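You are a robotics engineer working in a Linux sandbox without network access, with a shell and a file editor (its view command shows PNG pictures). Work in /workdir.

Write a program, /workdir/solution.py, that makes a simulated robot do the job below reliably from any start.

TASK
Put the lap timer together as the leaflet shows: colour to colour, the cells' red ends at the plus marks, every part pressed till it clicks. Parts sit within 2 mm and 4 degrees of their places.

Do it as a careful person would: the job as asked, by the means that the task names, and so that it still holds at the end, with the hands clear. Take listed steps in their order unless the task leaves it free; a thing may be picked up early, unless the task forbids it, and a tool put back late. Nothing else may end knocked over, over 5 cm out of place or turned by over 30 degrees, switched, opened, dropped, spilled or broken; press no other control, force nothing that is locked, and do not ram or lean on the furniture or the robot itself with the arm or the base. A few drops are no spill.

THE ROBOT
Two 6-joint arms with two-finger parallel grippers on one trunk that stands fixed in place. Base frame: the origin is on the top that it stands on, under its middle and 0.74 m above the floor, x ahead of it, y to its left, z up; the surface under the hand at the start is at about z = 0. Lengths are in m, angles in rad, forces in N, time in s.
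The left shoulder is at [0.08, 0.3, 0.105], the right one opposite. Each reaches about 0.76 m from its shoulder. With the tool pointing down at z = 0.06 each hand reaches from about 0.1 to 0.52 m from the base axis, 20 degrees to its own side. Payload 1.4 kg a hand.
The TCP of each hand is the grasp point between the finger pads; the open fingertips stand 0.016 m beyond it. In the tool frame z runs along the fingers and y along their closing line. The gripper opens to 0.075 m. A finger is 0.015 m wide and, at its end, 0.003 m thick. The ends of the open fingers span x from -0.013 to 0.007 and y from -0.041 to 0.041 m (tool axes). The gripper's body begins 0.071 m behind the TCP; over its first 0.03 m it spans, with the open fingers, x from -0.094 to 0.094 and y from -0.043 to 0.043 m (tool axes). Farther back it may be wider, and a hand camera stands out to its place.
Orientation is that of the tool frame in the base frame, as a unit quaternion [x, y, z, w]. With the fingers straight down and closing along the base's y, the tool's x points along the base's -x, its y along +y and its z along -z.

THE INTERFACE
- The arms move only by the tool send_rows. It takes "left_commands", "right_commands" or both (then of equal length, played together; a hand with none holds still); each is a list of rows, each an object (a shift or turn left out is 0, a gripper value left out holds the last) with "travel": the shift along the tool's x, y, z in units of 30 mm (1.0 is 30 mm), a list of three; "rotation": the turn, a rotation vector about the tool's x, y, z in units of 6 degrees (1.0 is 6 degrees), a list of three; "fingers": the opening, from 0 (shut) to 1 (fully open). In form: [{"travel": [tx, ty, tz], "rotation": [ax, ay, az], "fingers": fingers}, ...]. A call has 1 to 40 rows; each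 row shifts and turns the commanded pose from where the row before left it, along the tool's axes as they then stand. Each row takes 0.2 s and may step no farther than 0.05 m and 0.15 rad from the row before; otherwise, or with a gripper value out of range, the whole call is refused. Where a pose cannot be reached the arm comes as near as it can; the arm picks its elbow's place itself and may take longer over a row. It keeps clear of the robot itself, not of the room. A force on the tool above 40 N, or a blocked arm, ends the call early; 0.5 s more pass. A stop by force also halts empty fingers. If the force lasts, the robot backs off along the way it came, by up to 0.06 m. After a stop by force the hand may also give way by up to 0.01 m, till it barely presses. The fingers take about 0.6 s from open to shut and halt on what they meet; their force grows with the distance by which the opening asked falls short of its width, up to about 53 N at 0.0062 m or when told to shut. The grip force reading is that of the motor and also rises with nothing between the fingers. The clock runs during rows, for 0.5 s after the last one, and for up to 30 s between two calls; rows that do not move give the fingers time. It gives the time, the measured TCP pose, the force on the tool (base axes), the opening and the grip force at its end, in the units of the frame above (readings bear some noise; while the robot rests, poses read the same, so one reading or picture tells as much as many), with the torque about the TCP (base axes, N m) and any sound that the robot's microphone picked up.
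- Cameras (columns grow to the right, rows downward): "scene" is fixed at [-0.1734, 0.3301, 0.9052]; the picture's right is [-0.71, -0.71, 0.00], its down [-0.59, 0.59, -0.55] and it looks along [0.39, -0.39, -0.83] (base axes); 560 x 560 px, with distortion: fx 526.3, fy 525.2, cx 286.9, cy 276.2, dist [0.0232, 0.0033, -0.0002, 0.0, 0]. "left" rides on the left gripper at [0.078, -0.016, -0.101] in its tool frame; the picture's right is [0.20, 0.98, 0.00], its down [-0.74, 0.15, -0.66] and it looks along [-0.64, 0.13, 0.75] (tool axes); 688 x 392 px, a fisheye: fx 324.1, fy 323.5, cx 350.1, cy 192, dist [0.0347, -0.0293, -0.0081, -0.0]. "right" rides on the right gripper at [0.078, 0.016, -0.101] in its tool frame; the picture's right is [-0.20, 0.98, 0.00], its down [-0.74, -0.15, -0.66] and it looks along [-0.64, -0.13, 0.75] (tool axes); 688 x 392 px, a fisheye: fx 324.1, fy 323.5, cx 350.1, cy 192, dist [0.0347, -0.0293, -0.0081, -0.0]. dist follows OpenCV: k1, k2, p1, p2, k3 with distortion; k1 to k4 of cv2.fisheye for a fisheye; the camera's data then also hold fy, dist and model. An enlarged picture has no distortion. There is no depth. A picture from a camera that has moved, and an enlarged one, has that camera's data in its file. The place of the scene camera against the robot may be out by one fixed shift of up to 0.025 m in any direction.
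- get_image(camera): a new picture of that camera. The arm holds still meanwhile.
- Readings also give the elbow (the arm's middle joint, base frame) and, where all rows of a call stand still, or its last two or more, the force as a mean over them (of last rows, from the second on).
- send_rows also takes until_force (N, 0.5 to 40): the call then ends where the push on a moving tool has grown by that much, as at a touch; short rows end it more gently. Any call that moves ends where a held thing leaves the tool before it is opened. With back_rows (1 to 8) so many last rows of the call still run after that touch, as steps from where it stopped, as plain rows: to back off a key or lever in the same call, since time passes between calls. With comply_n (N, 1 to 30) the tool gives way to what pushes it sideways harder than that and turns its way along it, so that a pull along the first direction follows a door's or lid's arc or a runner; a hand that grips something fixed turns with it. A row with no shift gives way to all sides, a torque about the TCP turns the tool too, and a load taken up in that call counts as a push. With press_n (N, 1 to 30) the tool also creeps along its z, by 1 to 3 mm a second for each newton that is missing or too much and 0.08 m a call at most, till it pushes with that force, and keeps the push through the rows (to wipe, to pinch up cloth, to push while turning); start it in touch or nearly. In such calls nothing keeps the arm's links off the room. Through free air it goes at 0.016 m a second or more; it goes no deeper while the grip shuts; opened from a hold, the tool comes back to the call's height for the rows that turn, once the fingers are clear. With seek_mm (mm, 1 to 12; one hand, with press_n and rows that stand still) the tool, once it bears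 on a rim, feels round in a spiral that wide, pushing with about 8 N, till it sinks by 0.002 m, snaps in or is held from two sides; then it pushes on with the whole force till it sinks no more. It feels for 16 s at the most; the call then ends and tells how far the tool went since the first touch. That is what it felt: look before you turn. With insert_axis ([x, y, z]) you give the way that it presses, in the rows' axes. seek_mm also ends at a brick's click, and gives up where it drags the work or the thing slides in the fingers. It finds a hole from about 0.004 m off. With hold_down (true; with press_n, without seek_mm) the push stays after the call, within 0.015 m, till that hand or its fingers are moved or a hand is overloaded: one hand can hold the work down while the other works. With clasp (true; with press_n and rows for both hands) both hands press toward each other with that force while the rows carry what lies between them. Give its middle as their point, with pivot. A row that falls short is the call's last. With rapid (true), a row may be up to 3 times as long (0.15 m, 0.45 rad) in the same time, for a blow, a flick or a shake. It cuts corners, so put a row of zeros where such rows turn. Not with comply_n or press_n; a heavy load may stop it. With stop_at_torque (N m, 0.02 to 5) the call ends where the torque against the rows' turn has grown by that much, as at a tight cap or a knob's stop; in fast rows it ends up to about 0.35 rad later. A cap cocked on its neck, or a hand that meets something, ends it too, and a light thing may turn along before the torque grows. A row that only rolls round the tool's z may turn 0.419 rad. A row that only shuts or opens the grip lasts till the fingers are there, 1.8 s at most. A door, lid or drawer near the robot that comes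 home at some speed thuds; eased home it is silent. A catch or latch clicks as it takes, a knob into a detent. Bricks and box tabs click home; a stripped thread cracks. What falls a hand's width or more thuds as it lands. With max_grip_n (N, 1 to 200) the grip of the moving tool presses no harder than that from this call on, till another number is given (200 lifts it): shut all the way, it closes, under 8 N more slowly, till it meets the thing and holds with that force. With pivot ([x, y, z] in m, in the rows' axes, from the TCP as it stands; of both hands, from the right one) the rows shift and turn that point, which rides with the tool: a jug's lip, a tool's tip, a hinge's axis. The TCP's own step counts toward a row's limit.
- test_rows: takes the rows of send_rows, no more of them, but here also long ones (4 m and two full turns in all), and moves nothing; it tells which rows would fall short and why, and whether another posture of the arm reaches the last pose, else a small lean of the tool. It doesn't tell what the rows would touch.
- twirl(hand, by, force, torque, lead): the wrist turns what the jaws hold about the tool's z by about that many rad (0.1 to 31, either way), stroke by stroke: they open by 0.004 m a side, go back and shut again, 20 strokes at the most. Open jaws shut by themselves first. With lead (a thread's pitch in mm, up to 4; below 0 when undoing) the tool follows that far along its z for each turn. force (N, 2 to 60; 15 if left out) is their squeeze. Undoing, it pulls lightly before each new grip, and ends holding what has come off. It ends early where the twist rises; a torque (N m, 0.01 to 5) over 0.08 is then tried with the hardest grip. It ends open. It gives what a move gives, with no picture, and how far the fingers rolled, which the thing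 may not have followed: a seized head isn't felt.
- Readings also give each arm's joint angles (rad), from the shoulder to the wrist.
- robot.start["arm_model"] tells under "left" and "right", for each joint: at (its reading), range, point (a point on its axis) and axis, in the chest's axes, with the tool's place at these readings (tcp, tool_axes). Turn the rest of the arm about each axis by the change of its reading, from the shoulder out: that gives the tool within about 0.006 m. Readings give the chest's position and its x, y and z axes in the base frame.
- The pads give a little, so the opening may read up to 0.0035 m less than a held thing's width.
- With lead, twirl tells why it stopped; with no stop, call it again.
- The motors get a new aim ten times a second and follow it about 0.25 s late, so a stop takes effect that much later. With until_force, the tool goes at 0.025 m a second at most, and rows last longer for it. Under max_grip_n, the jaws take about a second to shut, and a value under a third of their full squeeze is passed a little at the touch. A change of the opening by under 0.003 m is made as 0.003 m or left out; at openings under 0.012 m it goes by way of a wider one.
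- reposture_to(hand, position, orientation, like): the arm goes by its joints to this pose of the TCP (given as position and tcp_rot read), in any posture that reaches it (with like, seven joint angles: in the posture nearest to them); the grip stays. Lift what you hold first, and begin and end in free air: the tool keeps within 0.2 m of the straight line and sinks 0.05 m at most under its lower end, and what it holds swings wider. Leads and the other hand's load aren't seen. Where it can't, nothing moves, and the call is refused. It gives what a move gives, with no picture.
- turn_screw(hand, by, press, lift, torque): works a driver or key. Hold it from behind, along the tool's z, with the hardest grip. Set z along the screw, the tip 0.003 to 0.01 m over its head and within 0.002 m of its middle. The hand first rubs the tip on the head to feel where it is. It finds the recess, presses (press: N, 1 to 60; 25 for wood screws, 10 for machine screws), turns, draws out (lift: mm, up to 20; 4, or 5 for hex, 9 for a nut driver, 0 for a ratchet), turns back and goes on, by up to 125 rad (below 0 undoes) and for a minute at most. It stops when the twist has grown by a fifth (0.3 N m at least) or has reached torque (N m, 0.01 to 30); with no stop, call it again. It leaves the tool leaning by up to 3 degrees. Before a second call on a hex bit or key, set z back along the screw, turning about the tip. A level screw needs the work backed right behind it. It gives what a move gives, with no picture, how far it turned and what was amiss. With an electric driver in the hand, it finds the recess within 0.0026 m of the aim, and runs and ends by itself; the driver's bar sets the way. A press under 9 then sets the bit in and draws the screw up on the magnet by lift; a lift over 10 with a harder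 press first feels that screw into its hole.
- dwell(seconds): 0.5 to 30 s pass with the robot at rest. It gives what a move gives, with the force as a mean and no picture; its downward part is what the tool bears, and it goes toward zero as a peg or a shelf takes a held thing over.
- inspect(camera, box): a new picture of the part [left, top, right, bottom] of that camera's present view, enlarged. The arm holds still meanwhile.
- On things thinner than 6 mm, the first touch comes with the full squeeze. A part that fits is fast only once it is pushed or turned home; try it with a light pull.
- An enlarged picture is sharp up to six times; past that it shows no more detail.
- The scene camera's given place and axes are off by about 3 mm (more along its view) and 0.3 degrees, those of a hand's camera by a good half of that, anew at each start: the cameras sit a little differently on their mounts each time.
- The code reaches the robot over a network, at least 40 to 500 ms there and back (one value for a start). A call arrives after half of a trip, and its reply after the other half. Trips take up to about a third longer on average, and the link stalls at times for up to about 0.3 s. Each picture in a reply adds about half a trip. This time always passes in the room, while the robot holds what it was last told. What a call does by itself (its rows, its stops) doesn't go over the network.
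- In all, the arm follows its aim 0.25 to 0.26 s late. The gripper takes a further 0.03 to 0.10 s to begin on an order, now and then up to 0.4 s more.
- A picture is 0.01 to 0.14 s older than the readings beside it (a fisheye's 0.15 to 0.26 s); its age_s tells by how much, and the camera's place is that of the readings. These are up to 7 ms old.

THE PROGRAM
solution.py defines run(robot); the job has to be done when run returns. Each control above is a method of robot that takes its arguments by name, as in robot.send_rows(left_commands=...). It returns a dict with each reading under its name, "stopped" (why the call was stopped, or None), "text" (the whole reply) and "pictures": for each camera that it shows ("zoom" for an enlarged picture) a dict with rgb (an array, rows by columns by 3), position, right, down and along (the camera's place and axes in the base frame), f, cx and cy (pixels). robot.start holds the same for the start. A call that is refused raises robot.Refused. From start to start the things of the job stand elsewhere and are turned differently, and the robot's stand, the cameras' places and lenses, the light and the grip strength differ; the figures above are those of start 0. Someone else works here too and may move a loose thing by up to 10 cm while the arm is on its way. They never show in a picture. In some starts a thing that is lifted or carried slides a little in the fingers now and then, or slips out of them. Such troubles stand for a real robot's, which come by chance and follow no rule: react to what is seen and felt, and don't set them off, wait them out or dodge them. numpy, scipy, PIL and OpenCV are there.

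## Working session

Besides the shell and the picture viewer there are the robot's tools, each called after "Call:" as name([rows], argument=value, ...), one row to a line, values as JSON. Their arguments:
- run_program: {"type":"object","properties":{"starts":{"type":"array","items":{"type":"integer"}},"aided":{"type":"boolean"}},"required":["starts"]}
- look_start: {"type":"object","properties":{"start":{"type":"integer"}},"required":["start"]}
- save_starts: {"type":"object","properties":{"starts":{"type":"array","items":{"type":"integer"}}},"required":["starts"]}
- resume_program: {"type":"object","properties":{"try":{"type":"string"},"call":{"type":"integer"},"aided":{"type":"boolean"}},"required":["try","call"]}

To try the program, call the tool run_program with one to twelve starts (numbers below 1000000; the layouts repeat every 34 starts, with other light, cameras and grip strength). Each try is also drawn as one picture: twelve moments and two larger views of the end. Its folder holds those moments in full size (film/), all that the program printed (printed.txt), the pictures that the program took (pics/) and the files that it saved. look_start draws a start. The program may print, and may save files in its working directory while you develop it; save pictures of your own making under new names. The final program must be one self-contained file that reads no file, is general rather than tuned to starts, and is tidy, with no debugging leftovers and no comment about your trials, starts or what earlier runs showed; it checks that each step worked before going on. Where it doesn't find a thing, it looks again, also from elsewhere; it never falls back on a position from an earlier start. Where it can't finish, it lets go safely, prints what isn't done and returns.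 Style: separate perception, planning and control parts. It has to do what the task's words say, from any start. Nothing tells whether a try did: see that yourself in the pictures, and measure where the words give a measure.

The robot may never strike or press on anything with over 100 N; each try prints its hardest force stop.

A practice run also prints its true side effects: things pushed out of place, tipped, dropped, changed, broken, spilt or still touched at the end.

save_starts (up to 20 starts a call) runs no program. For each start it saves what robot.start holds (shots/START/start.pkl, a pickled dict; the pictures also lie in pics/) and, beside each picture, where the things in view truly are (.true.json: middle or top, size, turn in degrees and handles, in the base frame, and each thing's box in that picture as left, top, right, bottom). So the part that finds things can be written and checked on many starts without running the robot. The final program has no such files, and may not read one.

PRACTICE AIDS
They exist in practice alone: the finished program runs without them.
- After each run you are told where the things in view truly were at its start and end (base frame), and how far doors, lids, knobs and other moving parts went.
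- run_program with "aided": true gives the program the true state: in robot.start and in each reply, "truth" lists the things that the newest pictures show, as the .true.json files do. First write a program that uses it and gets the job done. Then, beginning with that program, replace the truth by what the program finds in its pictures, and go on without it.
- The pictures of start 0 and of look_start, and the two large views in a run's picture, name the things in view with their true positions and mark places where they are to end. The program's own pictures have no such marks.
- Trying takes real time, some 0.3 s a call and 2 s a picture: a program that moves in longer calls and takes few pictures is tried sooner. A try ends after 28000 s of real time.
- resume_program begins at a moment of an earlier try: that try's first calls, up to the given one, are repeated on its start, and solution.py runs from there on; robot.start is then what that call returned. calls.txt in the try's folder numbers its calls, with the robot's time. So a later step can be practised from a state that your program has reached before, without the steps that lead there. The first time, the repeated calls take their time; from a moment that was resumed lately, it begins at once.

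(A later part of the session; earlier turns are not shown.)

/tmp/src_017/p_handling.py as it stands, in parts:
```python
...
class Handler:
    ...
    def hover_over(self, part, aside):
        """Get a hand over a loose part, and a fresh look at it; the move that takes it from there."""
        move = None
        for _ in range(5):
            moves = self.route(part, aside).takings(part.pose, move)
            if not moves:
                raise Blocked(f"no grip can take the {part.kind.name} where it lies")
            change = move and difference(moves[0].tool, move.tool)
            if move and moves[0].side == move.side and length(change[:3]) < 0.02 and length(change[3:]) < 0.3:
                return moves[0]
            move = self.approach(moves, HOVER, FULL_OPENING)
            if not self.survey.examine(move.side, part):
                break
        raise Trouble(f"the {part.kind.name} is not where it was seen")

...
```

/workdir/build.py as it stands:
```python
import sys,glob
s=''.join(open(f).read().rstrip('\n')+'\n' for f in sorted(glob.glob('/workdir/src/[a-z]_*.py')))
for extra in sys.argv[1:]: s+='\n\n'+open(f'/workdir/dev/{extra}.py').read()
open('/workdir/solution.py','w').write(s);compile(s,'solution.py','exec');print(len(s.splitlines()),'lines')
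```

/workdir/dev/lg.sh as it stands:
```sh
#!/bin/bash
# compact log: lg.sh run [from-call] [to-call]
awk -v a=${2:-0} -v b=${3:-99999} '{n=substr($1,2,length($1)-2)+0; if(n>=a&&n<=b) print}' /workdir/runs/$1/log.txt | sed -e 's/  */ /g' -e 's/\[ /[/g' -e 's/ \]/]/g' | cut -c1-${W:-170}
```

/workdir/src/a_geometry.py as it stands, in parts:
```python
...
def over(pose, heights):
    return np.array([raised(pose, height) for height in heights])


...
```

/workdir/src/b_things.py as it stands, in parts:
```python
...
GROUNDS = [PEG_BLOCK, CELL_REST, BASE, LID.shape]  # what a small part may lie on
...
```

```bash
                load.part.pose, self.worker.loads[side] = arm.tool() @ load.in_hand, None
                self.survey.lose(load.part)
            if not self.worker.space(side).is_clear(arm.tool(), round(arm.width(), 3), self.worker.load_probes(side)):
                self.withdraw(side, 0.03)

    def clear_round(self, part):
        """Move one of a part's neighbours out of the way, if may be one that alone keeps the fingers from it."""
        def distance(other):
            return length(carry(other.pose, other.kind.shape.middle) - part.pose[:3, 3]) - other.kind.shape.radius

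        near = [other for other in self.bench.parts if other is not part and other.state == "loose"
                and other.pose is not None and distance(other) < 0.08]
        for other in sorted(near, key=lambda o: (not self.route(part, False, o).takings(part.pose), distance(o))):
            try:
                return self.deliver(self.take(other, aside=True), aside=True)
            except Blocked:
                continue
        raise Trouble(f"nothing round the {part.kind.name} can be moved")

    def take(self, part, aside=False):
        """Grip a loose part, lift it and see how it sits in the fingers; tells which hand has it."""
        move = self.hover_over(part, aside)
        arm = self.worker.arms[move.side]
        print("   take", part.kind.name, move.side, "cost %.1f" % move.cost, "tool", move.tool[:3, 3], move.tool[2, :3], "w", round(move.width, 4), round(move.opening, 4))
        arm.slide(raised(move.tool, HOVER), move.opening)
        arm.close_in(over(move.tool, (0.04, 0.032, 0.026)))
        touched = arm.sink(0.026, self.TOUCH + 2)
        short = arm.tool()[2, 3] - move.tool[2, 3]
        sank = (difference(arm.tool(), move.tool) / np.repeat([MM, DEG], 3)).round(1)
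        if short < 0.006:
            arm.fingers(0)
        print("   sank", touched, sank, "width", arm.width())
        if short >= 0.006 or not -0.005 < arm.width() - move.width < 0.003:
            arm.fingers(move.opening)
            self.withdraw(move.side)
            raise Trouble(f"the fingers did not get round the {part.kind.name}")
        in_hand = inverse(arm.tool()) @ move.pose
        in_hand[1, 3] -= carry(in_hand @ inverse(move.pose) @ move.tool, PINCH)[1]
        self.worker.loads[move.side], part.state = Load(part, in_hand, move.width), "held"
        self.withdraw(move.side, 0.035)
        self.look_in_hand(move.side)
        return move.side

    def hover_over(self, part, aside):
        """Get a hand over a loose part, and a fresh look at it; the move that takes it from there."""
        move = side = None
        for _ in range(6):
            moves = self.route(part, aside).takings(part.pose, move)
            if moves and move and moves[0].resembles(move):
                return moves[0]
            if moves:
                move = self.approach(moves, HOVER, FULL_OPENING)
                side = move.side
            elif side is None:
                side = self.worker.face(part.pose[:3, 3], 0.1 + part.kind.shape.radius * 1.5)
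            else:
                raise Blocked(f"no grip can take the {part.kind.name} where it lies")
            if not self.survey.examine(side, part):
                break
        raise Trouble(f"the {part.kind.name} is not where it was seen")

    def look_in_hand(self, side):
        """Find anew how the part sits in the fingers."""
        arm, load = self.worker.arms[side], self.worker.loads[side]
        kind, tool = load.part.kind, arm.tool()
        pose, pinch = tool @ load.in_hand, carry(tool, PINCH)
        view = self.worker.view(side, carry(pose, kind.shape.middle), kind.shape.radius + 0.015)

        def sight(angle, slip):
            guess = spin_about(pinch, angle * DEG * tool[:3, 1]) @ shift(tool[:3, :3] @ slip) @ pose
            belief = stiffness((3, 2, 3), (1.5, 10, 1.5), tool[:3, :3], pinch - guess[:3, 3])
            return Sighting(view, kind, guess, [], belief, 0.004)

        best = max((sight(angle, 0 * X) for angle in (0, -12, 12)), key=lambda sighting: sighting.merit)
        if best.fit.quality < 0.55 or best.fill < 0.7:
            slips = itertools.product((0, -15, 15, -35, 35, -60, 60), 0.007 * np.array([0 * X, X, -X, Z, 2 * Z]))
            best = max(best, *(sight(*slip) for slip in slips), key=lambda sighting: sighting.merit)
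        print("   in hand", round(best.merit), "q%.2f f%.2f" % (best.fit.quality, best.fill), (difference(inverse(tool) @ best.pose, load.in_hand) / np.repeat([MM, DEG], 3)).round(1))
        load.sure = best.fit.quality > 0.45 and best.fill > 0.55
        if load.sure:
            load.in_hand = inverse(tool) @ best.pose

    def deliver(self, side, aside=False):
        """Seat the held part if its grip allows that, else set it down for a better one."""
        load = self.worker.loads[side]
        route, grip = self.route(load.part, aside), inverse(load.in_hand)
        seatings = route.seatings(side, grip, load.width) if load.sure and load.tries < 3 else []
        load.tries += 1
        try:
            timer = self.peek(seatings[0]) if seatings and load.part.kind is LID else None
            move = self.approach(seatings, load.part.kind.entry + self.LEAD)
        except NoWay:
            return self.set_down(self.approach(route.leavings(side, grip, load.width), 0.025))
        return self.seat(move, timer)

    def set_down(self, move):
        arm, load = self.worker.arms[move.side], self.worker.loads[move.side]
        print("   set down", move.side, "cost %.1f" % move.cost, "tool", move.tool[:3, 3], move.tool[2, :3], "up", move.pose[2, :3])
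        lowest = carry(arm.tool() @ load.in_hand, load.part.kind.shape.points)[:, 2].min()
        arm.sink(lowest + 0.008, self.TOUCH)
        self.let_go(move.side, move.opening, move.pose, "loose")

    def let_go(self, side, opening, pose, state):
        arm, part = self.worker.arms[side], self.worker.loads[side].part
        arm.fingers(opening)
        self.worker.loads[side], part.pose, part.state = None, pose, state
        self.withdraw(side)

    def sight_timer(self, side, point, radius):
        """The timer's pose as a hand's camera sees it round a point."""
        load = self.worker.loads[side]
        held = [(load.part.kind.shape, self.worker.arms[side].tool() @ load.in_hand)] if load else []
        timer = self.survey.sight_timer(self.worker.view(side, point, radius), held)
        if timer is None:
            raise Trouble("the timer can't be made out")
        return timer

    def peek(self, move):
        """With the lid held to one side, look at the base that it will hide; the timer's pose."""
        across = self.bench.base[:3, 1] * np.sign(self.bench.base[:3, 1] @ move.tool[:3, 1]) * MIRROR[move.side]
        self.approach([Move(move.side, shift(offset * across) @ move.tool, move.pose, move.width, move.opening, 0)
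                       for offset in (-0.1, 0.12, -0.075)], 0.06)
        return self.sight_timer(move.side, self.bench.base[:3, 3], 0.13)

    def line_up(self, side, timer):
        """Bring the held part right over its seat; the tool's pose at which it will be seated."""
        arm, load = self.worker.arms[side], self.worker.loads[side]
        part, height = load.part, load.part.kind.entry + self.LEAD
        self.look_in_hand(side)
        if not load.sure:
            raise Trouble(f"the {part.kind.name} can't be made out in the fingers")
        for _ in range(4):
            held = arm.tool() @ load.in_hand
            seat = (self.sight_timer(side, (self.bench.base @ part.seat)[:3, 3], 0.08) if timer is None else timer) @ part.seat
            if part.kind.round:
                seat = seat @ spins(2, heading((seat[:3, :3].T @ held[:3, :3])[:, 0]))
            goal, error = seat @ inverse(load.in_hand), difference(held, raised(seat, height))
            print("   off by", (error / np.repeat([MM, DEG], 3)).round(1))
            beside = length(error[:2]) > 0.003 or length(error[3:]) > 3 * DEG
            if not beside and error[2] < 0.01:
                return goal
            arm.close_in(over(goal, [height + max(error[2], 0)] * beside + [height] * (error[2] > 0.01)))
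        raise Trouble(f"the {part.kind.name} can't be lined up with its seat")

    def seat(self, move, timer):
        side = move.side
        arm, load = self.worker.arms[side], self.worker.loads[side]
        part, entry = load.part, load.part.kind.entry
        print("   seat", part.kind.name, side, "cost %.1f" % move.cost, "tool", move.tool[:3, 3], move.tool[2, :3], "w", round(move.width, 4), round(move.opening, 4))
        goal, self.clicks = self.line_up(side, timer), self.worker.link.clicks

        def height():
            return 0 if self.clicked() else arm.tool()[2, 3] - goal[2, 3]

        if part.kind is CELL:
            arm.close_in(end_first(goal, goal @ load.in_hand))
        else:
            arm.close_in(over(goal, entry + np.array([0.009, 0.006, 0.004, 0.002])))
        print("   above", (difference(arm.tool(), goal) / np.repeat([MM, DEG], 3)).round(1))
        arm.sink(height() + 0.006, self.TOUCH)
        print("   touch", (difference(arm.tool(), goal) / np.repeat([MM, DEG], 3)).round(1), self.clicked())
        if height() > 0.003:
            self.worker.view(side, carry(goal @ load.in_hand, part.kind.shape.middle), part.kind.shape.radius + 0.02)
        if height() > 0.003 and part.kind is not CELL:
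            arm.feel_for_hole()
            print("   seek", (difference(arm.tool(), goal) / np.repeat([MM, DEG], 3)).round(1), self.clicked())
        if height() > max(entry - 0.004, 0.004):
            raise Trouble(f"the {part.kind.name} did not go into its seat")
        self.push_home(arm, goal)
        self.let_go(side, move.opening, self.bench.base @ part.seat, "seated" if self.clicked() else "placed")

    def clicked(self):
        return self.worker.link.clicks > self.clicks

    def push_home(self, arm, goal):
        for force in self.PRESSES:
            if not self.clicked():
                arm.sink(0.04, force)
                print("   press", force, (difference(arm.tool(), goal) / np.repeat([MM, DEG], 3)).round(1), self.clicked())

    def press(self, part):
        """Press a part that has not clicked with the shut fingertips, if it sits right on its seat."""
        point, seat = carry(part.pose, part.kind.button), part.pose
        side = self.worker.face(point, 0.1 + part.kind.shape.radius * 1.5)
        if not self.survey.examine(side, part):
            raise Trouble(f"the {part.kind.name} is not on its seat")
        error = difference(part.pose, seat)
        if length(error[:2]) > 0.005 or angle_between(part.pose[:3, 2], seat[:3, 2]) > 8 * DEG or (
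                length(error[3:]) > 10 * DEG and not part.kind.round):
            part.state = "loose"
            raise Trouble(f"the {part.kind.name} sits askew")
        part.pose = seat
        tools = shift(point + 2 * MM * Z) @ spin(np.pi * X) @ spins(2, evenly(24)) @ shift(-FINGERTIP)
        costs = np.array([hold_costs(space, tools, np.zeros(len(tools)))[0] for space in self.spaces()])
        move = self.approach([Move(list(MIRROR)[a], tools[t], seat, 0, 0, costs[a, t]) for a, t in cheapest(costs)],
                             0.03, 0.0)
        arm = self.worker.arms[move.side]
        goal = self.sight_timer(move.side, point, 0.08) @ inverse(self.bench.base) @ move.tool
        arm.close_in(over(goal, (0.022, 0.018, 0.015)))
        self.push_home(arm, goal)
        self.withdraw(move.side)
        if not self.clicked():
            raise Trouble(f"the {part.kind.name} does not click")
        part.state = "seated"
''')
sub('m_worker.py','''        self.part, self.in_hand, self.width = part, in_hand, width
''','''        self.part, self.in_hand, self.width = part, in_hand, width
        self.sure, self.tries = True, 0  # whether it was made out at the last look; how often it was to be seated
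''')
sub('i_routes.py','''opening, cost


class Route''','''opening, cost

    def resembles(self, other):
        change = difference(self.tool, other.tool)
        return self.side == other.side and length(change[:3]) < 0.02 and length(change[3:]) < 0.3


def end_first(tool, cell):
    """Poses of the tool that dip one end of a cell into its holder and draw it up to the wall there,
    so that the other end clears its own wall. Both poses given are those at the seat."""
    along = cell[:3, 2] * (1 if cell[:3, 2] @ tool[:3, 2] >= 0 else -1)
    steps = (-3, 23, 6), (-3, 19, 6), (-3, 16, 6), (-3, 14, 6), (1.5, 14, 6), (2, 13, 6), (2, 9, 6), (0.5, 6, 0)
    return [shift((ahead * along + height * Z) * MM) @ spin_about(cell[:3, 3], tilt * DEG * np.cross(Z, along)) @ tool
            for ahead, height, tilt in steps]


class Route''')
sub('h_space.py','''    def clear_above(self''','''    def is_clear(self, tools, opening, load=None):
        return self.terrain.gap(carry(tools, hand_probes(self.side, opening, load)), 8) > 8 * MM

    def clear_above(self''')
sub('h_space.py','''        points = carry(tools, hand_probes(self.side, opening, load))
        clear = (self.terrain.gap(points, 8) > 8 * MM) & np.isfinite(self.stance_costs(tools, opening))
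''','''        clear = self.is_clear(tools, opening, load) & np.isfinite(self.stance_costs(tools, opening))
''')
open('src/z_job.py','w').write('''

# ======================================================================================
# The job
# ======================================================================================

class Job:
    PATIENCE = 8  # troubles with one part

    def __init__(self, robot):
        self.bench = Bench()
        self.worker = Worker(robot, self.bench)
        self.survey = Survey(self.worker)
        self.handler = Handler(self.worker, self.survey)

    def next_part(self):
        """The part in hand, else one that has gone missing, else one of the first unfinished step."""
        urgent = [part for part in self.bench.parts if part.state in ("held", "placed")]
        urgent += [part for part in self.bench.missing() if part.troubles < 4]
        for parts in [urgent[:1], *self.bench.steps]:
            waiting = [part for part in parts if part.state != "seated"]
            if waiting:
                return min(waiting, key=lambda part: part.troubles // 4)
        return None

    def advance(self, part):
        if part.state == "held":
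            self.handler.deliver(next(side for side, load in self.worker.loads.items() if load))
        elif part.state == "placed":
            self.handler.press(part)
        elif part.pose is None:
            self.survey.search(part)
        else:
            try:
                self.handler.take(part)
            except Blocked:
                self.handler.clear_round(part)

    def assemble(self):
        while (part := self.next_part()) and part.troubles < self.PATIENCE:
            try:
                self.advance(part)
            except Trouble as trouble:
                print("Trouble:", trouble)
                part.troubles += 1
                with contextlib.suppress(Trouble):
                    self.handler.recover()


def run(robot):
    job = Job(robot)
    job.survey.begin()
    job.assemble()
''')
sub('a_geometry.py','import functools','import contextlib\nimport functools')
s=open('dev/xj.py').read().replace("sum(job.troubles.values())","sum(p.troubles for p in job.bench.parts)").replace("job=restore(RESUME,robot)","job=restore(RESUME,robot);PATCH(job)").replace("RESUME=None","RESUME=None;PATCH=lambda job:None");open('dev/xj.py','w').write(s)
EOF
python build.py x_common xj && (python dev/t8.py "range(0,17)" > /tmp/o1 2>&1 & python dev/t8.py "range(17,34)" > /tmp/o2 2>&1; wait; cat /tmp/o1 /tmp/o2 | cut -c1-230)
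```

```text
2385 lines
0 [ 0.3  -0.17] 13s rr:l6.7 yr:r6.4 gr:l7.9 br:l4.0 c:r0.2 c:r0.0 p:r4.3 l:r0.1 ra:r1.6 ya:r1.3 ga:l3.6 ba:r1.1 k:r0.1
1 [0.25 0.08] 13s rr:l8.0 yr:r6.0 gr:l7.0 br:l4.3 c:l0.4 c:r0.0 p:r4.1 l:r0.1 ra:l1.3 ya:l3.5 ga:l3.5 ba:l1.9 k:r0.0
2 [0.3  0.03] 12s rr:l7.2 yr:l7.0 gr:l4.3 br:l6.2 c:l0.0 p:r4.0 l:r0.1 ra:l3.3 ga:l1.1 ba:l1.1 k:r0.0
3 [ 0.25 -0.17] 15s rr:l4.2 yr:l4.5 gr:l6.2 br:r6.2 c:r0.1 c:r0.0 p:r4.1 l:r0.1 ra:l3.3 ya:l3.4 ga:r3.5 ba:r1.8 k:r0.0
4 [0.3  0.13] 15s rr:l4.4 yr:l6.5 gr:l6.6 br:l7.0 c:l0.0 c:r2.2 p:r6.7 l:r3.0 ra:l3.9 ya:l4.2 ga:l1.1 ba:l3.5 k:r0.1
5 [ 0.3  -0.17] 14s rr:r3.9 yr:l4.5 gr:l7.3 br:l4.4 c:r0.0 c:r0.0 p:r6.0 l:r2.9 ra:r1.9 ya:l1.4 ga:l3.4 ba:r1.9 k:r0.1
6 no base
7 [0.3  0.13] 13s rr:l7.0 yr:l6.5 gr:l7.7 br:l4.6 c:l0.3 c:l0.0 p:r4.1 l:r3.2 ra:l1.5 ya:l1.2 ga:l1.1 ba:l1.1 k:r0.1
8 [ 0.3  -0.17] 14s rr:l7.7 yr:r4.0 gr:l4.0 br:l3.9 c:r0.6 c:r0.0 p:r4.3 l:r0.0 ra:r3.5 ya:r1.3 ga:NONE[ 0.5 -0.1](40) ba:r1.3 k:r0.1
9 [0.3  0.03] 12s rr:l7.0 yr:l6.8 gr:l4.7 br:r4.0 c:l2.6 c:l0.0 p:r4.2 l:r0.1 ra:l1.2 ya:l1.2 ga:l3.3 ba:l1.7 k:r0.0
10 [ 0.25 -0.22] 14s rr:l7.0 yr:l4.5 gr:r4.4 br:r4.4 c:r0.0 c:r0.0 p:r6.7 l:r1.1 ra:l1.8 ya:r1.1 ga:r1.7 ba:l3.7
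11 [ 0.25 -0.12] 16s rr:r4.8 yr:l4.9 gr:l7.0 br:l3.9 c:r3.2 p:r4.0 l:r2.5 ra:r3.8 ya:r1.5 ga:r1.2 ba:r3.7 k:r0.0
12 [ 0.3  -0.07] 13s rr:l6.5 yr:l7.1 gr:l7.3 br:r3.8 c:r0.0 c:r0.0 p:l4.0 l:r0.0 ra:l1.1 ya:r1.2 ga:l3.5 ba:r1.3 k:r0.0
13 [0.3  0.13] 13s rr:l4.0 yr:l4.5 gr:l6.8 br:l6.5 c:l0.0 c:r0.0 p:l4.0 l:r3.3 ra:l1.3 ya:l2.2 ga:l3.6 ba:l1.2 k:r0.1
14 [ 0.3  -0.17] 15s rr:r6.1 yr:r6.2 gr:r4.2 br:r6.0 c:r0.6 c:r0.0 p:r7.0 l:r2.7 ra:l1.1 ya:r1.1 ga:r4.2 ba:r1.1 k:r0.1
15 [0.3  0.13] 10s rr:l6.6 yr:l6.4 gr:l6.5 br:l4.4 c:l0.0 c:r0.1 l:r3.6 ra:l2.1 ya:l3.9 ga:l3.8 ba:l1.2 k:r0.1
16 [0.3  0.13] 11s yr:l4.2 gr:l6.8 br:l6.9 c:r3.0 c:r0.8 p:r7.1 l:r2.3 ra:l1.2 ya:l1.3 ga:l1.1 ba:l1.2 k:l0.0
17 [0.3  0.13] 14s rr:l7.1 yr:l4.2 gr:l4.1 br:r4.1 c:l0.0 c:l0.0 p:r4.2 l:r1.1 ra:l1.2 ya:l3.7 ga:l3.9 ba:l1.1 k:l0.0
18 [0.3  0.13] 12s rr:l3.9 yr:l4.7 gr:l3.9 br:r3.8 c:l0.0 c:l0.7 p:l3.9 l:r1.1 ra:l1.1 ya:l1.1 ga:l4.3 ba:l1.7
19 [0.3  0.03] 12s rr:l6.8 gr:l3.8 br:l7.1 c:l0.2 c:r0.1 p:r6.4 l:r2.6 ra:r4.4 ya:l3.8 ga:l1.1 ba:r1.7 k:r0.0
20 [0.3  0.03] 14s rr:l6.4 yr:l4.3 gr:l6.9 br:l4.6 c:l0.1 c:r2.2 p:r7.3 l:r2.5 ra:l3.7 ya:l3.8 ga:r1.5 ba:r1.1 k:l0.0
21 [ 0.3  -0.07] 13s rr:l6.6 yr:l4.1 gr:r6.2 c:r2.8 c:NONE[ 0.24 -0.27](32) p:l4.0 l:r0.0 ra:r1.9 ya:l3.8 ga:l3.8 ba:r3.8 k:r0.0
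22 [ 0.3  -0.12] 13s rr:l7.0 yr:l6.6 gr:l4.0 br:r4.7 c:r0.4 c:r0.0 p:r6.3 l:r0.3 ra:r4.0 ya:l3.8 ga:r1.2 ba:r1.1 k:r0.0
23 [0.3  0.03] 15s rr:l4.3 yr:r5.7 gr:l4.3 br:l4.3 c:r2.8 c:r0.0 p:r6.4 l:r0.1 ra:l3.4 ya:l3.7 ga:l3.5 ba:r3.8 k:r0.0
24 [0.3  0.13] 13s rr:l4.4 yr:l6.4 gr:l4.4 br:l6.4 c:l0.0 c:r2.4 p:r7.2 l:r3.6 ra:l1.5 ya:l1.1 ga:l3.9 k:l0.0
25 [0.3  0.13] 12s rr:r5.0 yr:l4.4 gr:l4.2 br:l6.4 c:r2.4 c:l0.0 p:l6.1 l:r1.1 ra:l1.1 ya:l1.5 ga:l1.1 ba:l1.2 k:r0.1
26 no base
27 [0.3  0.03] 9s yr:l6.8 gr:l6.5 br:l4.3 c:l0.3 c:r0.0 p:r6.2 l:r3.0 ra:r1.4 ya:r1.1 ga:l2.5 ba:l1.8
28 [ 0.3  -0.07] 15s rr:r6.5 yr:r6.2 gr:r4.6 br:r6.2 c:l0.0 c:r1.2 p:r6.7 l:r0.0 ra:r3.3 ya:r4.1 ga:r3.4 ba:l1.3 k:l0.0
29 [0.3  0.03] 14s rr:r6.5 yr:NONE[0.31 0.46](11) gr:l6.7 br:r6.2 c:r2.9 c:r0.0 p:l6.6 l:r0.1 ra:r1.1 ya:l3.7 ga:l3.5 ba:l3.8 k:r0.0
30 [0.3  0.13] 10s rr:l7.0 yr:l7.7 gr:l7.0 br:l6.1 c:l0.4 c:l0.0 p:r5.1 l:r1.2 ra:l1.1 ya:l1.1 ga:l1.5 ba:l1.2 k:l0.0
31 no base
32 [0.3  0.13] 14s rr:l6.0 yr:l4.2 gr:l4.3 br:r6.2 c:l0.0 c:l0.0 p:r4.2 l:r1.1 ra:l3.8 ya:NONE[0.49 0.29](42) ga:l3.7 ba:l3.5 k:l0.0
33 [ 0.3  -0.17] 14s rr:l7.4 yr:l6.8 gr:l6.7 br:r6.1 c:r0.8 c:r0.3 p:r6.7 l:r1.1 ra:l1.5 ya:l2.1 ga:r1.3 ba:r3.5 k:r0.1
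```

```bash
cd /workdir && cat > dev/opts.py <<'EOF'
RESUME='/workdir/runs/017_start7/ck/331.pkl'
def PATCH(job):
    for p in job.bench.parts: p.troubles=0
    job.survey.grounds=GROUNDS;job.handler.clicks=0
EOF
ls runs/017_start7/ck
```

```text
103.pkl
114.pkl
129.pkl
140.pkl
146.pkl
157.pkl
163.pkl
174.pkl
192.pkl
201.pkl
212.pkl
219.pkl
230.pkl
236.pkl
247.pkl
262.pkl
267.pkl
270.pkl
281.pkl
288.pkl
299.pkl
318.pkl
331.pkl
344.pkl
363.pkl
376.pkl
86.pkl
97.pkl
```

Call:
resume_program(try="017_start7", call=331)

```text
start 7: the program ran to its end; ended at 814 s after 61 calls; force stops 0; side effects: timer cell1 is still touched; picture: runs/018_start7/film.png
truly, at the start (base frame, m): red receiver middle [0.489, 0.487, 0.011], turned -89.0 degrees; yellow receiver middle [0.317, 0.345, 0.011], turned -140.0 degrees; green receiver middle [0.406, 0.182, 0.011], turned -44.0 degrees; blue receiver middle [0.406, 0.242, 0.011], turned 136.0 degrees; purple cell middle [0.29, -0.077, 0.009], turned 125.0 degrees; purple cell middle [0.147, -0.018, 0.013], turned -118.0 degrees; processor module middle [0.199, -0.182, 0.014], turned -76.0 degrees; grey timer lid middle [0.443, -0.242, 0.024], turned -16.0 degrees; red stub aerial middle [0.48, 0.15, 0.008], turned 56.0 degrees; yellow stub aerial middle [0.466, 0.398, 0.008], turned 111.0 degrees; green stub aerial middle [0.423, 0.127, 0.008], turned -15.0 degrees; blue stub aerial middle [0.315, 0.279, 0.008], turned -53.0 degrees; orange menu knob middle [0.236, -0.301, 0.008], turned -40.0 degrees; peg block middle [0.38, 0.385, 0.011], turned -90.0 degrees; timer base middle [0.3, 0.13, 0.016], turned -90.0 degrees; leaflet middle [0.609, 0.147, 0.133], turned -90.0 degrees
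truly, at the end (base frame, m): red receiver middle [0.334, 0.202, 0.037], turned -90.0 degrees; yellow receiver middle [0.334, 0.154, 0.037], turned -90.0 degrees; green receiver middle [0.334, 0.106, 0.037], turned -90.0 degrees; blue receiver middle [0.334, 0.058, 0.037], turned -90.0 degrees; purple cell middle [0.266, 0.192, 0.026], turned -90.0 degrees; purple cell middle [0.265, 0.071, 0.053], turned -90.0 degrees; processor module middle [0.199, -0.182, 0.014], turned -76.0 degrees; grey timer lid middle [0.443, -0.242, 0.024], turned -16.0 degrees; red stub aerial middle [0.48, 0.15, 0.008], turned 56.0 degrees; yellow stub aerial middle [0.466, 0.398, 0.008], turned 111.0 degrees; green stub aerial middle [0.423, 0.127, 0.008], turned -15.0 degrees; blue stub aerial middle [0.315, 0.279, 0.008], turned -53.0 degrees; orange menu knob middle [0.236, -0.301, 0.008], turned -40.0 degrees; timer base middle [0.3, 0.13, 0.016], turned -90.0 degrees; cell rest middle [0.125, -0.006, 0.004], turned -118.0 degrees; peg block middle [0.38, 0.385, 0.011], turned -90.0 degrees
RESULT crash Traceback (most recent call last):
  File "solution.py", line 2382, in run
    job.assemble()
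    ~~~~~~~~~~~~^^
  File "solution.py", line 2339, in assemble
    self.advance(part)
    ~~~~~~~~~~~~^^^^^^
  File "solution.py", line 2365, in _advance
    return _adv(self,part)
  File "solution.py", line 2325, in advance
    self.handler.deliver(next(side for side, load in self.worker.loads.items() if load))
    ~~~~~~~~~~~~~~~~~~~~^^^^^^^^^^^^^^^^^^^^^^^^^^^^^^^^^^^^^^^^^^^^^^^^^^^^^^^^^^^^^^^^
  File "solution.py", line 2187, in deliver
    return self.seat(move, timer)
           ~~~~~~~~~^^^^^^^^^^^^^
  File "solution.py", line 2243, in seat
    goal, self.clicks = self.line_up(side, timer), self.worker.link.clicks
                        ~~~~~~~~~~~~^^^^^^^^^^^^^
  File "solution.py", line 2235, in line_up
    arm.close_in(over(goal, [height + max(error[2], 0)] * beside + [height] * (error[2] > 0.01)))
                                                                   ~~~~~~~~~^~~~~~~~~~~~~~~~~~~
TypeError: can't multiply sequence by non-int of type 'numpy.bool'

RESULT ['cell', 'processor', 'lid', 'red aerial', 'yellow aerial', 'green aerial', 'blue aerial', 'knob'] troubles 0 cpu 17
```

```bash
cd /workdir; dev/lg.sh 018_start7; python - <<'EOF'
s=open('src/p_handling.py').read()
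s=s.replace("over(goal, [height + max(error[2], 0)] * beside + [height] * (error[2] > 0.01))","over(goal, [height + (max(error[2], 0) if beside else 0)])").replace("        for _ in range(4):\n            held","        for _ in range(5):\n            held")
open('src/p_handling.py','w').write(s)
EOF
python build.py x_common xj
```

```text
[331] == cell loose t 719 cpu 2
[336] examine cell [1218, 1219, 1220, 122, -164, 446] q0.97 f0.96 [1. -1.1 4.6 1.6 1. 0.7]
[336] take cell left cost 0.3 tool [0.299 -0.087 0.02] [-0.15 -0. -0.989] w 0.018 0.032
[342] sank False [0.4 0. 0.8 -0. 0.1 0.1] width 0.0168
[344] in hand 897 q0.84 f0.94 [0.8 -0.2 -2.7 -0.1 -0.3 -0.6]
[344] == cell held t 742 cpu 5
[346] seat cell left cost 0.2 tool [0.267 0.203 0.034] [-0.168 -0.001 -0.986] w 0.018 0.032
[347] in hand 788 q0.84 f0.83 [1.6 0.2 -0.8 0. 0.4 0.1]
[348] timer 0.7 640 [-0.1 1.6 -0.6 0.1 -0. 0.1] [0.06 0.13 0.29 0.26 0.18 0.07]
[348] off by [-1.7 -2.4 1.4 -0.5 -0. -0.2]
[356] above [-0.6 -0.8 6.2 -0.9 0.1 -0.1]
[357] touch [-0. -1. 6.1 -1.1 0. 0.] False
[359] press 10 [0.1 -1. 5.9 -1.2 -0. 0.] False
[360] press 16 [-0.1 -1.5 5.1 -1.3 -0. 0.1] False
[361] press 24 [-0.2 -1.8 5.2 -1.3 -0.3 0.2] False
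[363] == cell placed t 769 cpu 6
[366] examine cell [1309, 1298, 546, 1288, 1298, 137, 555, -61, -166] q0.94 f0.99 [-0.5 1. 3.6 -1.2 2.8 0.4]
[369] timer 0.65 683 [0.2 0.8 -0.5 0. -0.1 0.] [0.07 0.14 0.37 0.27 0.22 0.07]
[373] send_rows: heard: snap | stopped in row 7 (left hand): FORCE
[373] press 10 [-1.2 0. -1.2 -0.2 -0.4 -0.2] True
[374] == cell loose t 784 cpu 10
[377] examine cell [1267, 1275, 1255, 538, 1289, 535, 106, 544, -388] q0.94 f0.98 [1.3 0.9 3.5 -3.2 -2. -0.2]
[380] examine cell [1096, 1085, 89, 1085, 417, 1092, 418, 411, -16] q0.90 f0.92 [-0. -1.1 -0.9 2.3 -1.2 0.5]
[380] take cell left cost 0.1 tool [0.147 -0.022 0.023] [0.007 -0. -1.] w 0.018 0.032
[386] sank False [0.2 0.8 0.6 -0. -0. 0.1] width 0.0168
[388] in hand 754 q0.83 f0.87 [0.8 0.6 -1.3 -0. 0.1 -0.3]
[388] == cell held t 808 cpu 15
[390] seat cell left cost 0.0 tool [0.266 0.066 0.036] [-0.005 0.001 -1.] w 0.018 0.032
[391] in hand 860 q0.83 f0.95 [-0.1 -0.5 -0.1 -0. 0.5 -0.1]
[392] timer 0.69 566 [0.8 -1.4 0.1 -0.3 -0.3 0.] [0.07 0.11 0.25 0.23 0.25 0.07]
[392] off by [-1.5 3.3 1.6 1. -0. 0.3]
[392] RESULT crash Traceback (most recent call last):
 File "solution.py", line 2382, in run
 job.assemble()
 ~~~~~~~~~~~~^^
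 File "solution.py", line 2339, in assemble
 self.advance(part)
 ~~~~~~~~~~~~^^^^^^
 File "solution.py", line 2365, in _advance
 return _adv(self,part)
 File "solution.py", line 2325, in advance
 self.handler.deliver(next(side for side, load in self.worker.loads.items() if load))
 ~~~~~~~~~~~~~~~~~~~~^^^^^^^^^^^^^^^^^^^^^^^^^^^^^^^^^^^^^^^^^^^^^^^^^^^^^^^^^^^^^^^^
 File "solution.py", line 2187, in deliver
 return self.seat(move, timer)
 ~~~~~~~~~^^^^^^^^^^^^^
 File "solution.py", line 2243, in seat
 goal, self.clicks = self.line_up(side, timer), self.worker.link.clicks
 ~~~~~~~~~~~~^^^^^^^^^^^^^
 File "solution.py", line 2235, in line_up
 arm.close_in(over(goal, [height + max(error[2], 0)] * beside + [height] * (error[2] > 0.01)))
 ~~~~~~~~~^~~~~~~~~~~~~~~~~~~
TypeError: can't multiply sequence by non-int of type 'numpy.bool'

[392] RESULT ['cell', 'processor', 'lid', 'red aerial', 'yellow aerial', 'green aerial', 'blue aerial', 'knob'] troubles 0 cpu 17
2385 lines
```

Call:
resume_program(try="017_start7", call=331)

```text
start 7: the program ran to its end; ended at 2547 s after 858 calls; force stops 0; side effects: none; picture: runs/019_start7/film.png
truly, at the start (base frame, m): red receiver middle [0.489, 0.487, 0.011], turned -89.0 degrees; yellow receiver middle [0.317, 0.345, 0.011], turned -140.0 degrees; green receiver middle [0.406, 0.182, 0.011], turned -44.0 degrees; blue receiver middle [0.406, 0.242, 0.011], turned 136.0 degrees; purple cell middle [0.29, -0.077, 0.009], turned 125.0 degrees; purple cell middle [0.147, -0.018, 0.013], turned -118.0 degrees; processor module middle [0.199, -0.182, 0.014], turned -76.0 degrees; grey timer lid middle [0.443, -0.242, 0.024], turned -16.0 degrees; red stub aerial middle [0.48, 0.15, 0.008], turned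 56.0 degrees; yellow stub aerial middle [0.466, 0.398, 0.008], turned 111.0 degrees; green stub aerial middle [0.423, 0.127, 0.008], turned -15.0 degrees; blue stub aerial middle [0.315, 0.279, 0.008], turned -53.0 degrees; orange menu knob middle [0.236, -0.301, 0.008], turned -40.0 degrees; peg block middle [0.38, 0.385, 0.011], turned -90.0 degrees; timer base middle [0.3, 0.13, 0.016], turned -90.0 degrees; leaflet middle [0.609, 0.147, 0.133], turned -90.0 degrees
truly, at the end (base frame, m): red receiver middle [0.334, 0.202, 0.037], turned -90.0 degrees; yellow receiver middle [0.334, 0.154, 0.037], turned -90.0 degrees; green receiver middle [0.334, 0.106, 0.037], turned -90.0 degrees; blue receiver middle [0.334, 0.058, 0.037], turned -90.0 degrees; grey timer lid middle [0.299, 0.131, 0.049], turned -90.0 degrees; red stub aerial middle [0.48, 0.15, 0.008], turned 56.0 degrees; yellow stub aerial middle [0.466, 0.398, 0.008], turned 111.0 degrees; green stub aerial middle [0.423, 0.127, 0.008], turned -15.0 degrees; blue stub aerial middle [0.315, 0.279, 0.008], turned -53.0 degrees; cell rest middle [0.125, -0.006, 0.004], turned -118.0 degrees; timer base middle [0.3, 0.13, 0.016], turned -90.0 degrees
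RESULT ['lid', 'red aerial', 'yellow aerial', 'green aerial', 'blue aerial', 'knob'] troubles 9 cpu 528
```

```bash
cd /workdir && ls && cat dev/opts.py && cat dev/lg.sh && wc -l src/*.py && ls runs | tail -20
```

```text
build.py
dev
mont.py
pics
runs
shots
solution.py
src
start0
t2.py
tru.py
tru.txt
v
RESUME='/workdir/runs/017_start7/ck/331.pkl'
def PATCH(job):
    for p in job.bench.parts: p.troubles=0
    job.survey.grounds=GROUNDS;job.handler.clicks=0
#!/bin/bash
# compact log: lg.sh run [from-call] [to-call]
awk -v a=${2:-0} -v b=${3:-99999} '{n=substr($1,2,length($1)-2)+0; if(n>=a&&n<=b) print}' /workdir/runs/$1/log.txt | sed -e 's/  */ /g' -e 's/\[ /[/g' -e 's/ \]/]/g' | cut -c1-${W:-170}
   308 src/a_geometry.py
   170 src/b_things.py
   111 src/c_arms.py
   277 src/d_vision.py
   224 src/e_finding.py
    55 src/f_calibration.py
    70 src/g_bench.py
   220 src/h_space.py
   178 src/i_routes.py
   145 src/k_control.py
   136 src/m_worker.py
   149 src/n_survey.py
   258 src/p_handling.py
    53 src/z_job.py
  2354 total
013_start0
013_start11
013_start14
013_start7
014_start11
014_start14
014_start5
014_start7
015_start1
015_start7
016_start1
016_start11
016_start7
016_start9
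017_start1
017_start11
017_start7
017_start9
018_start7
019_start7
```

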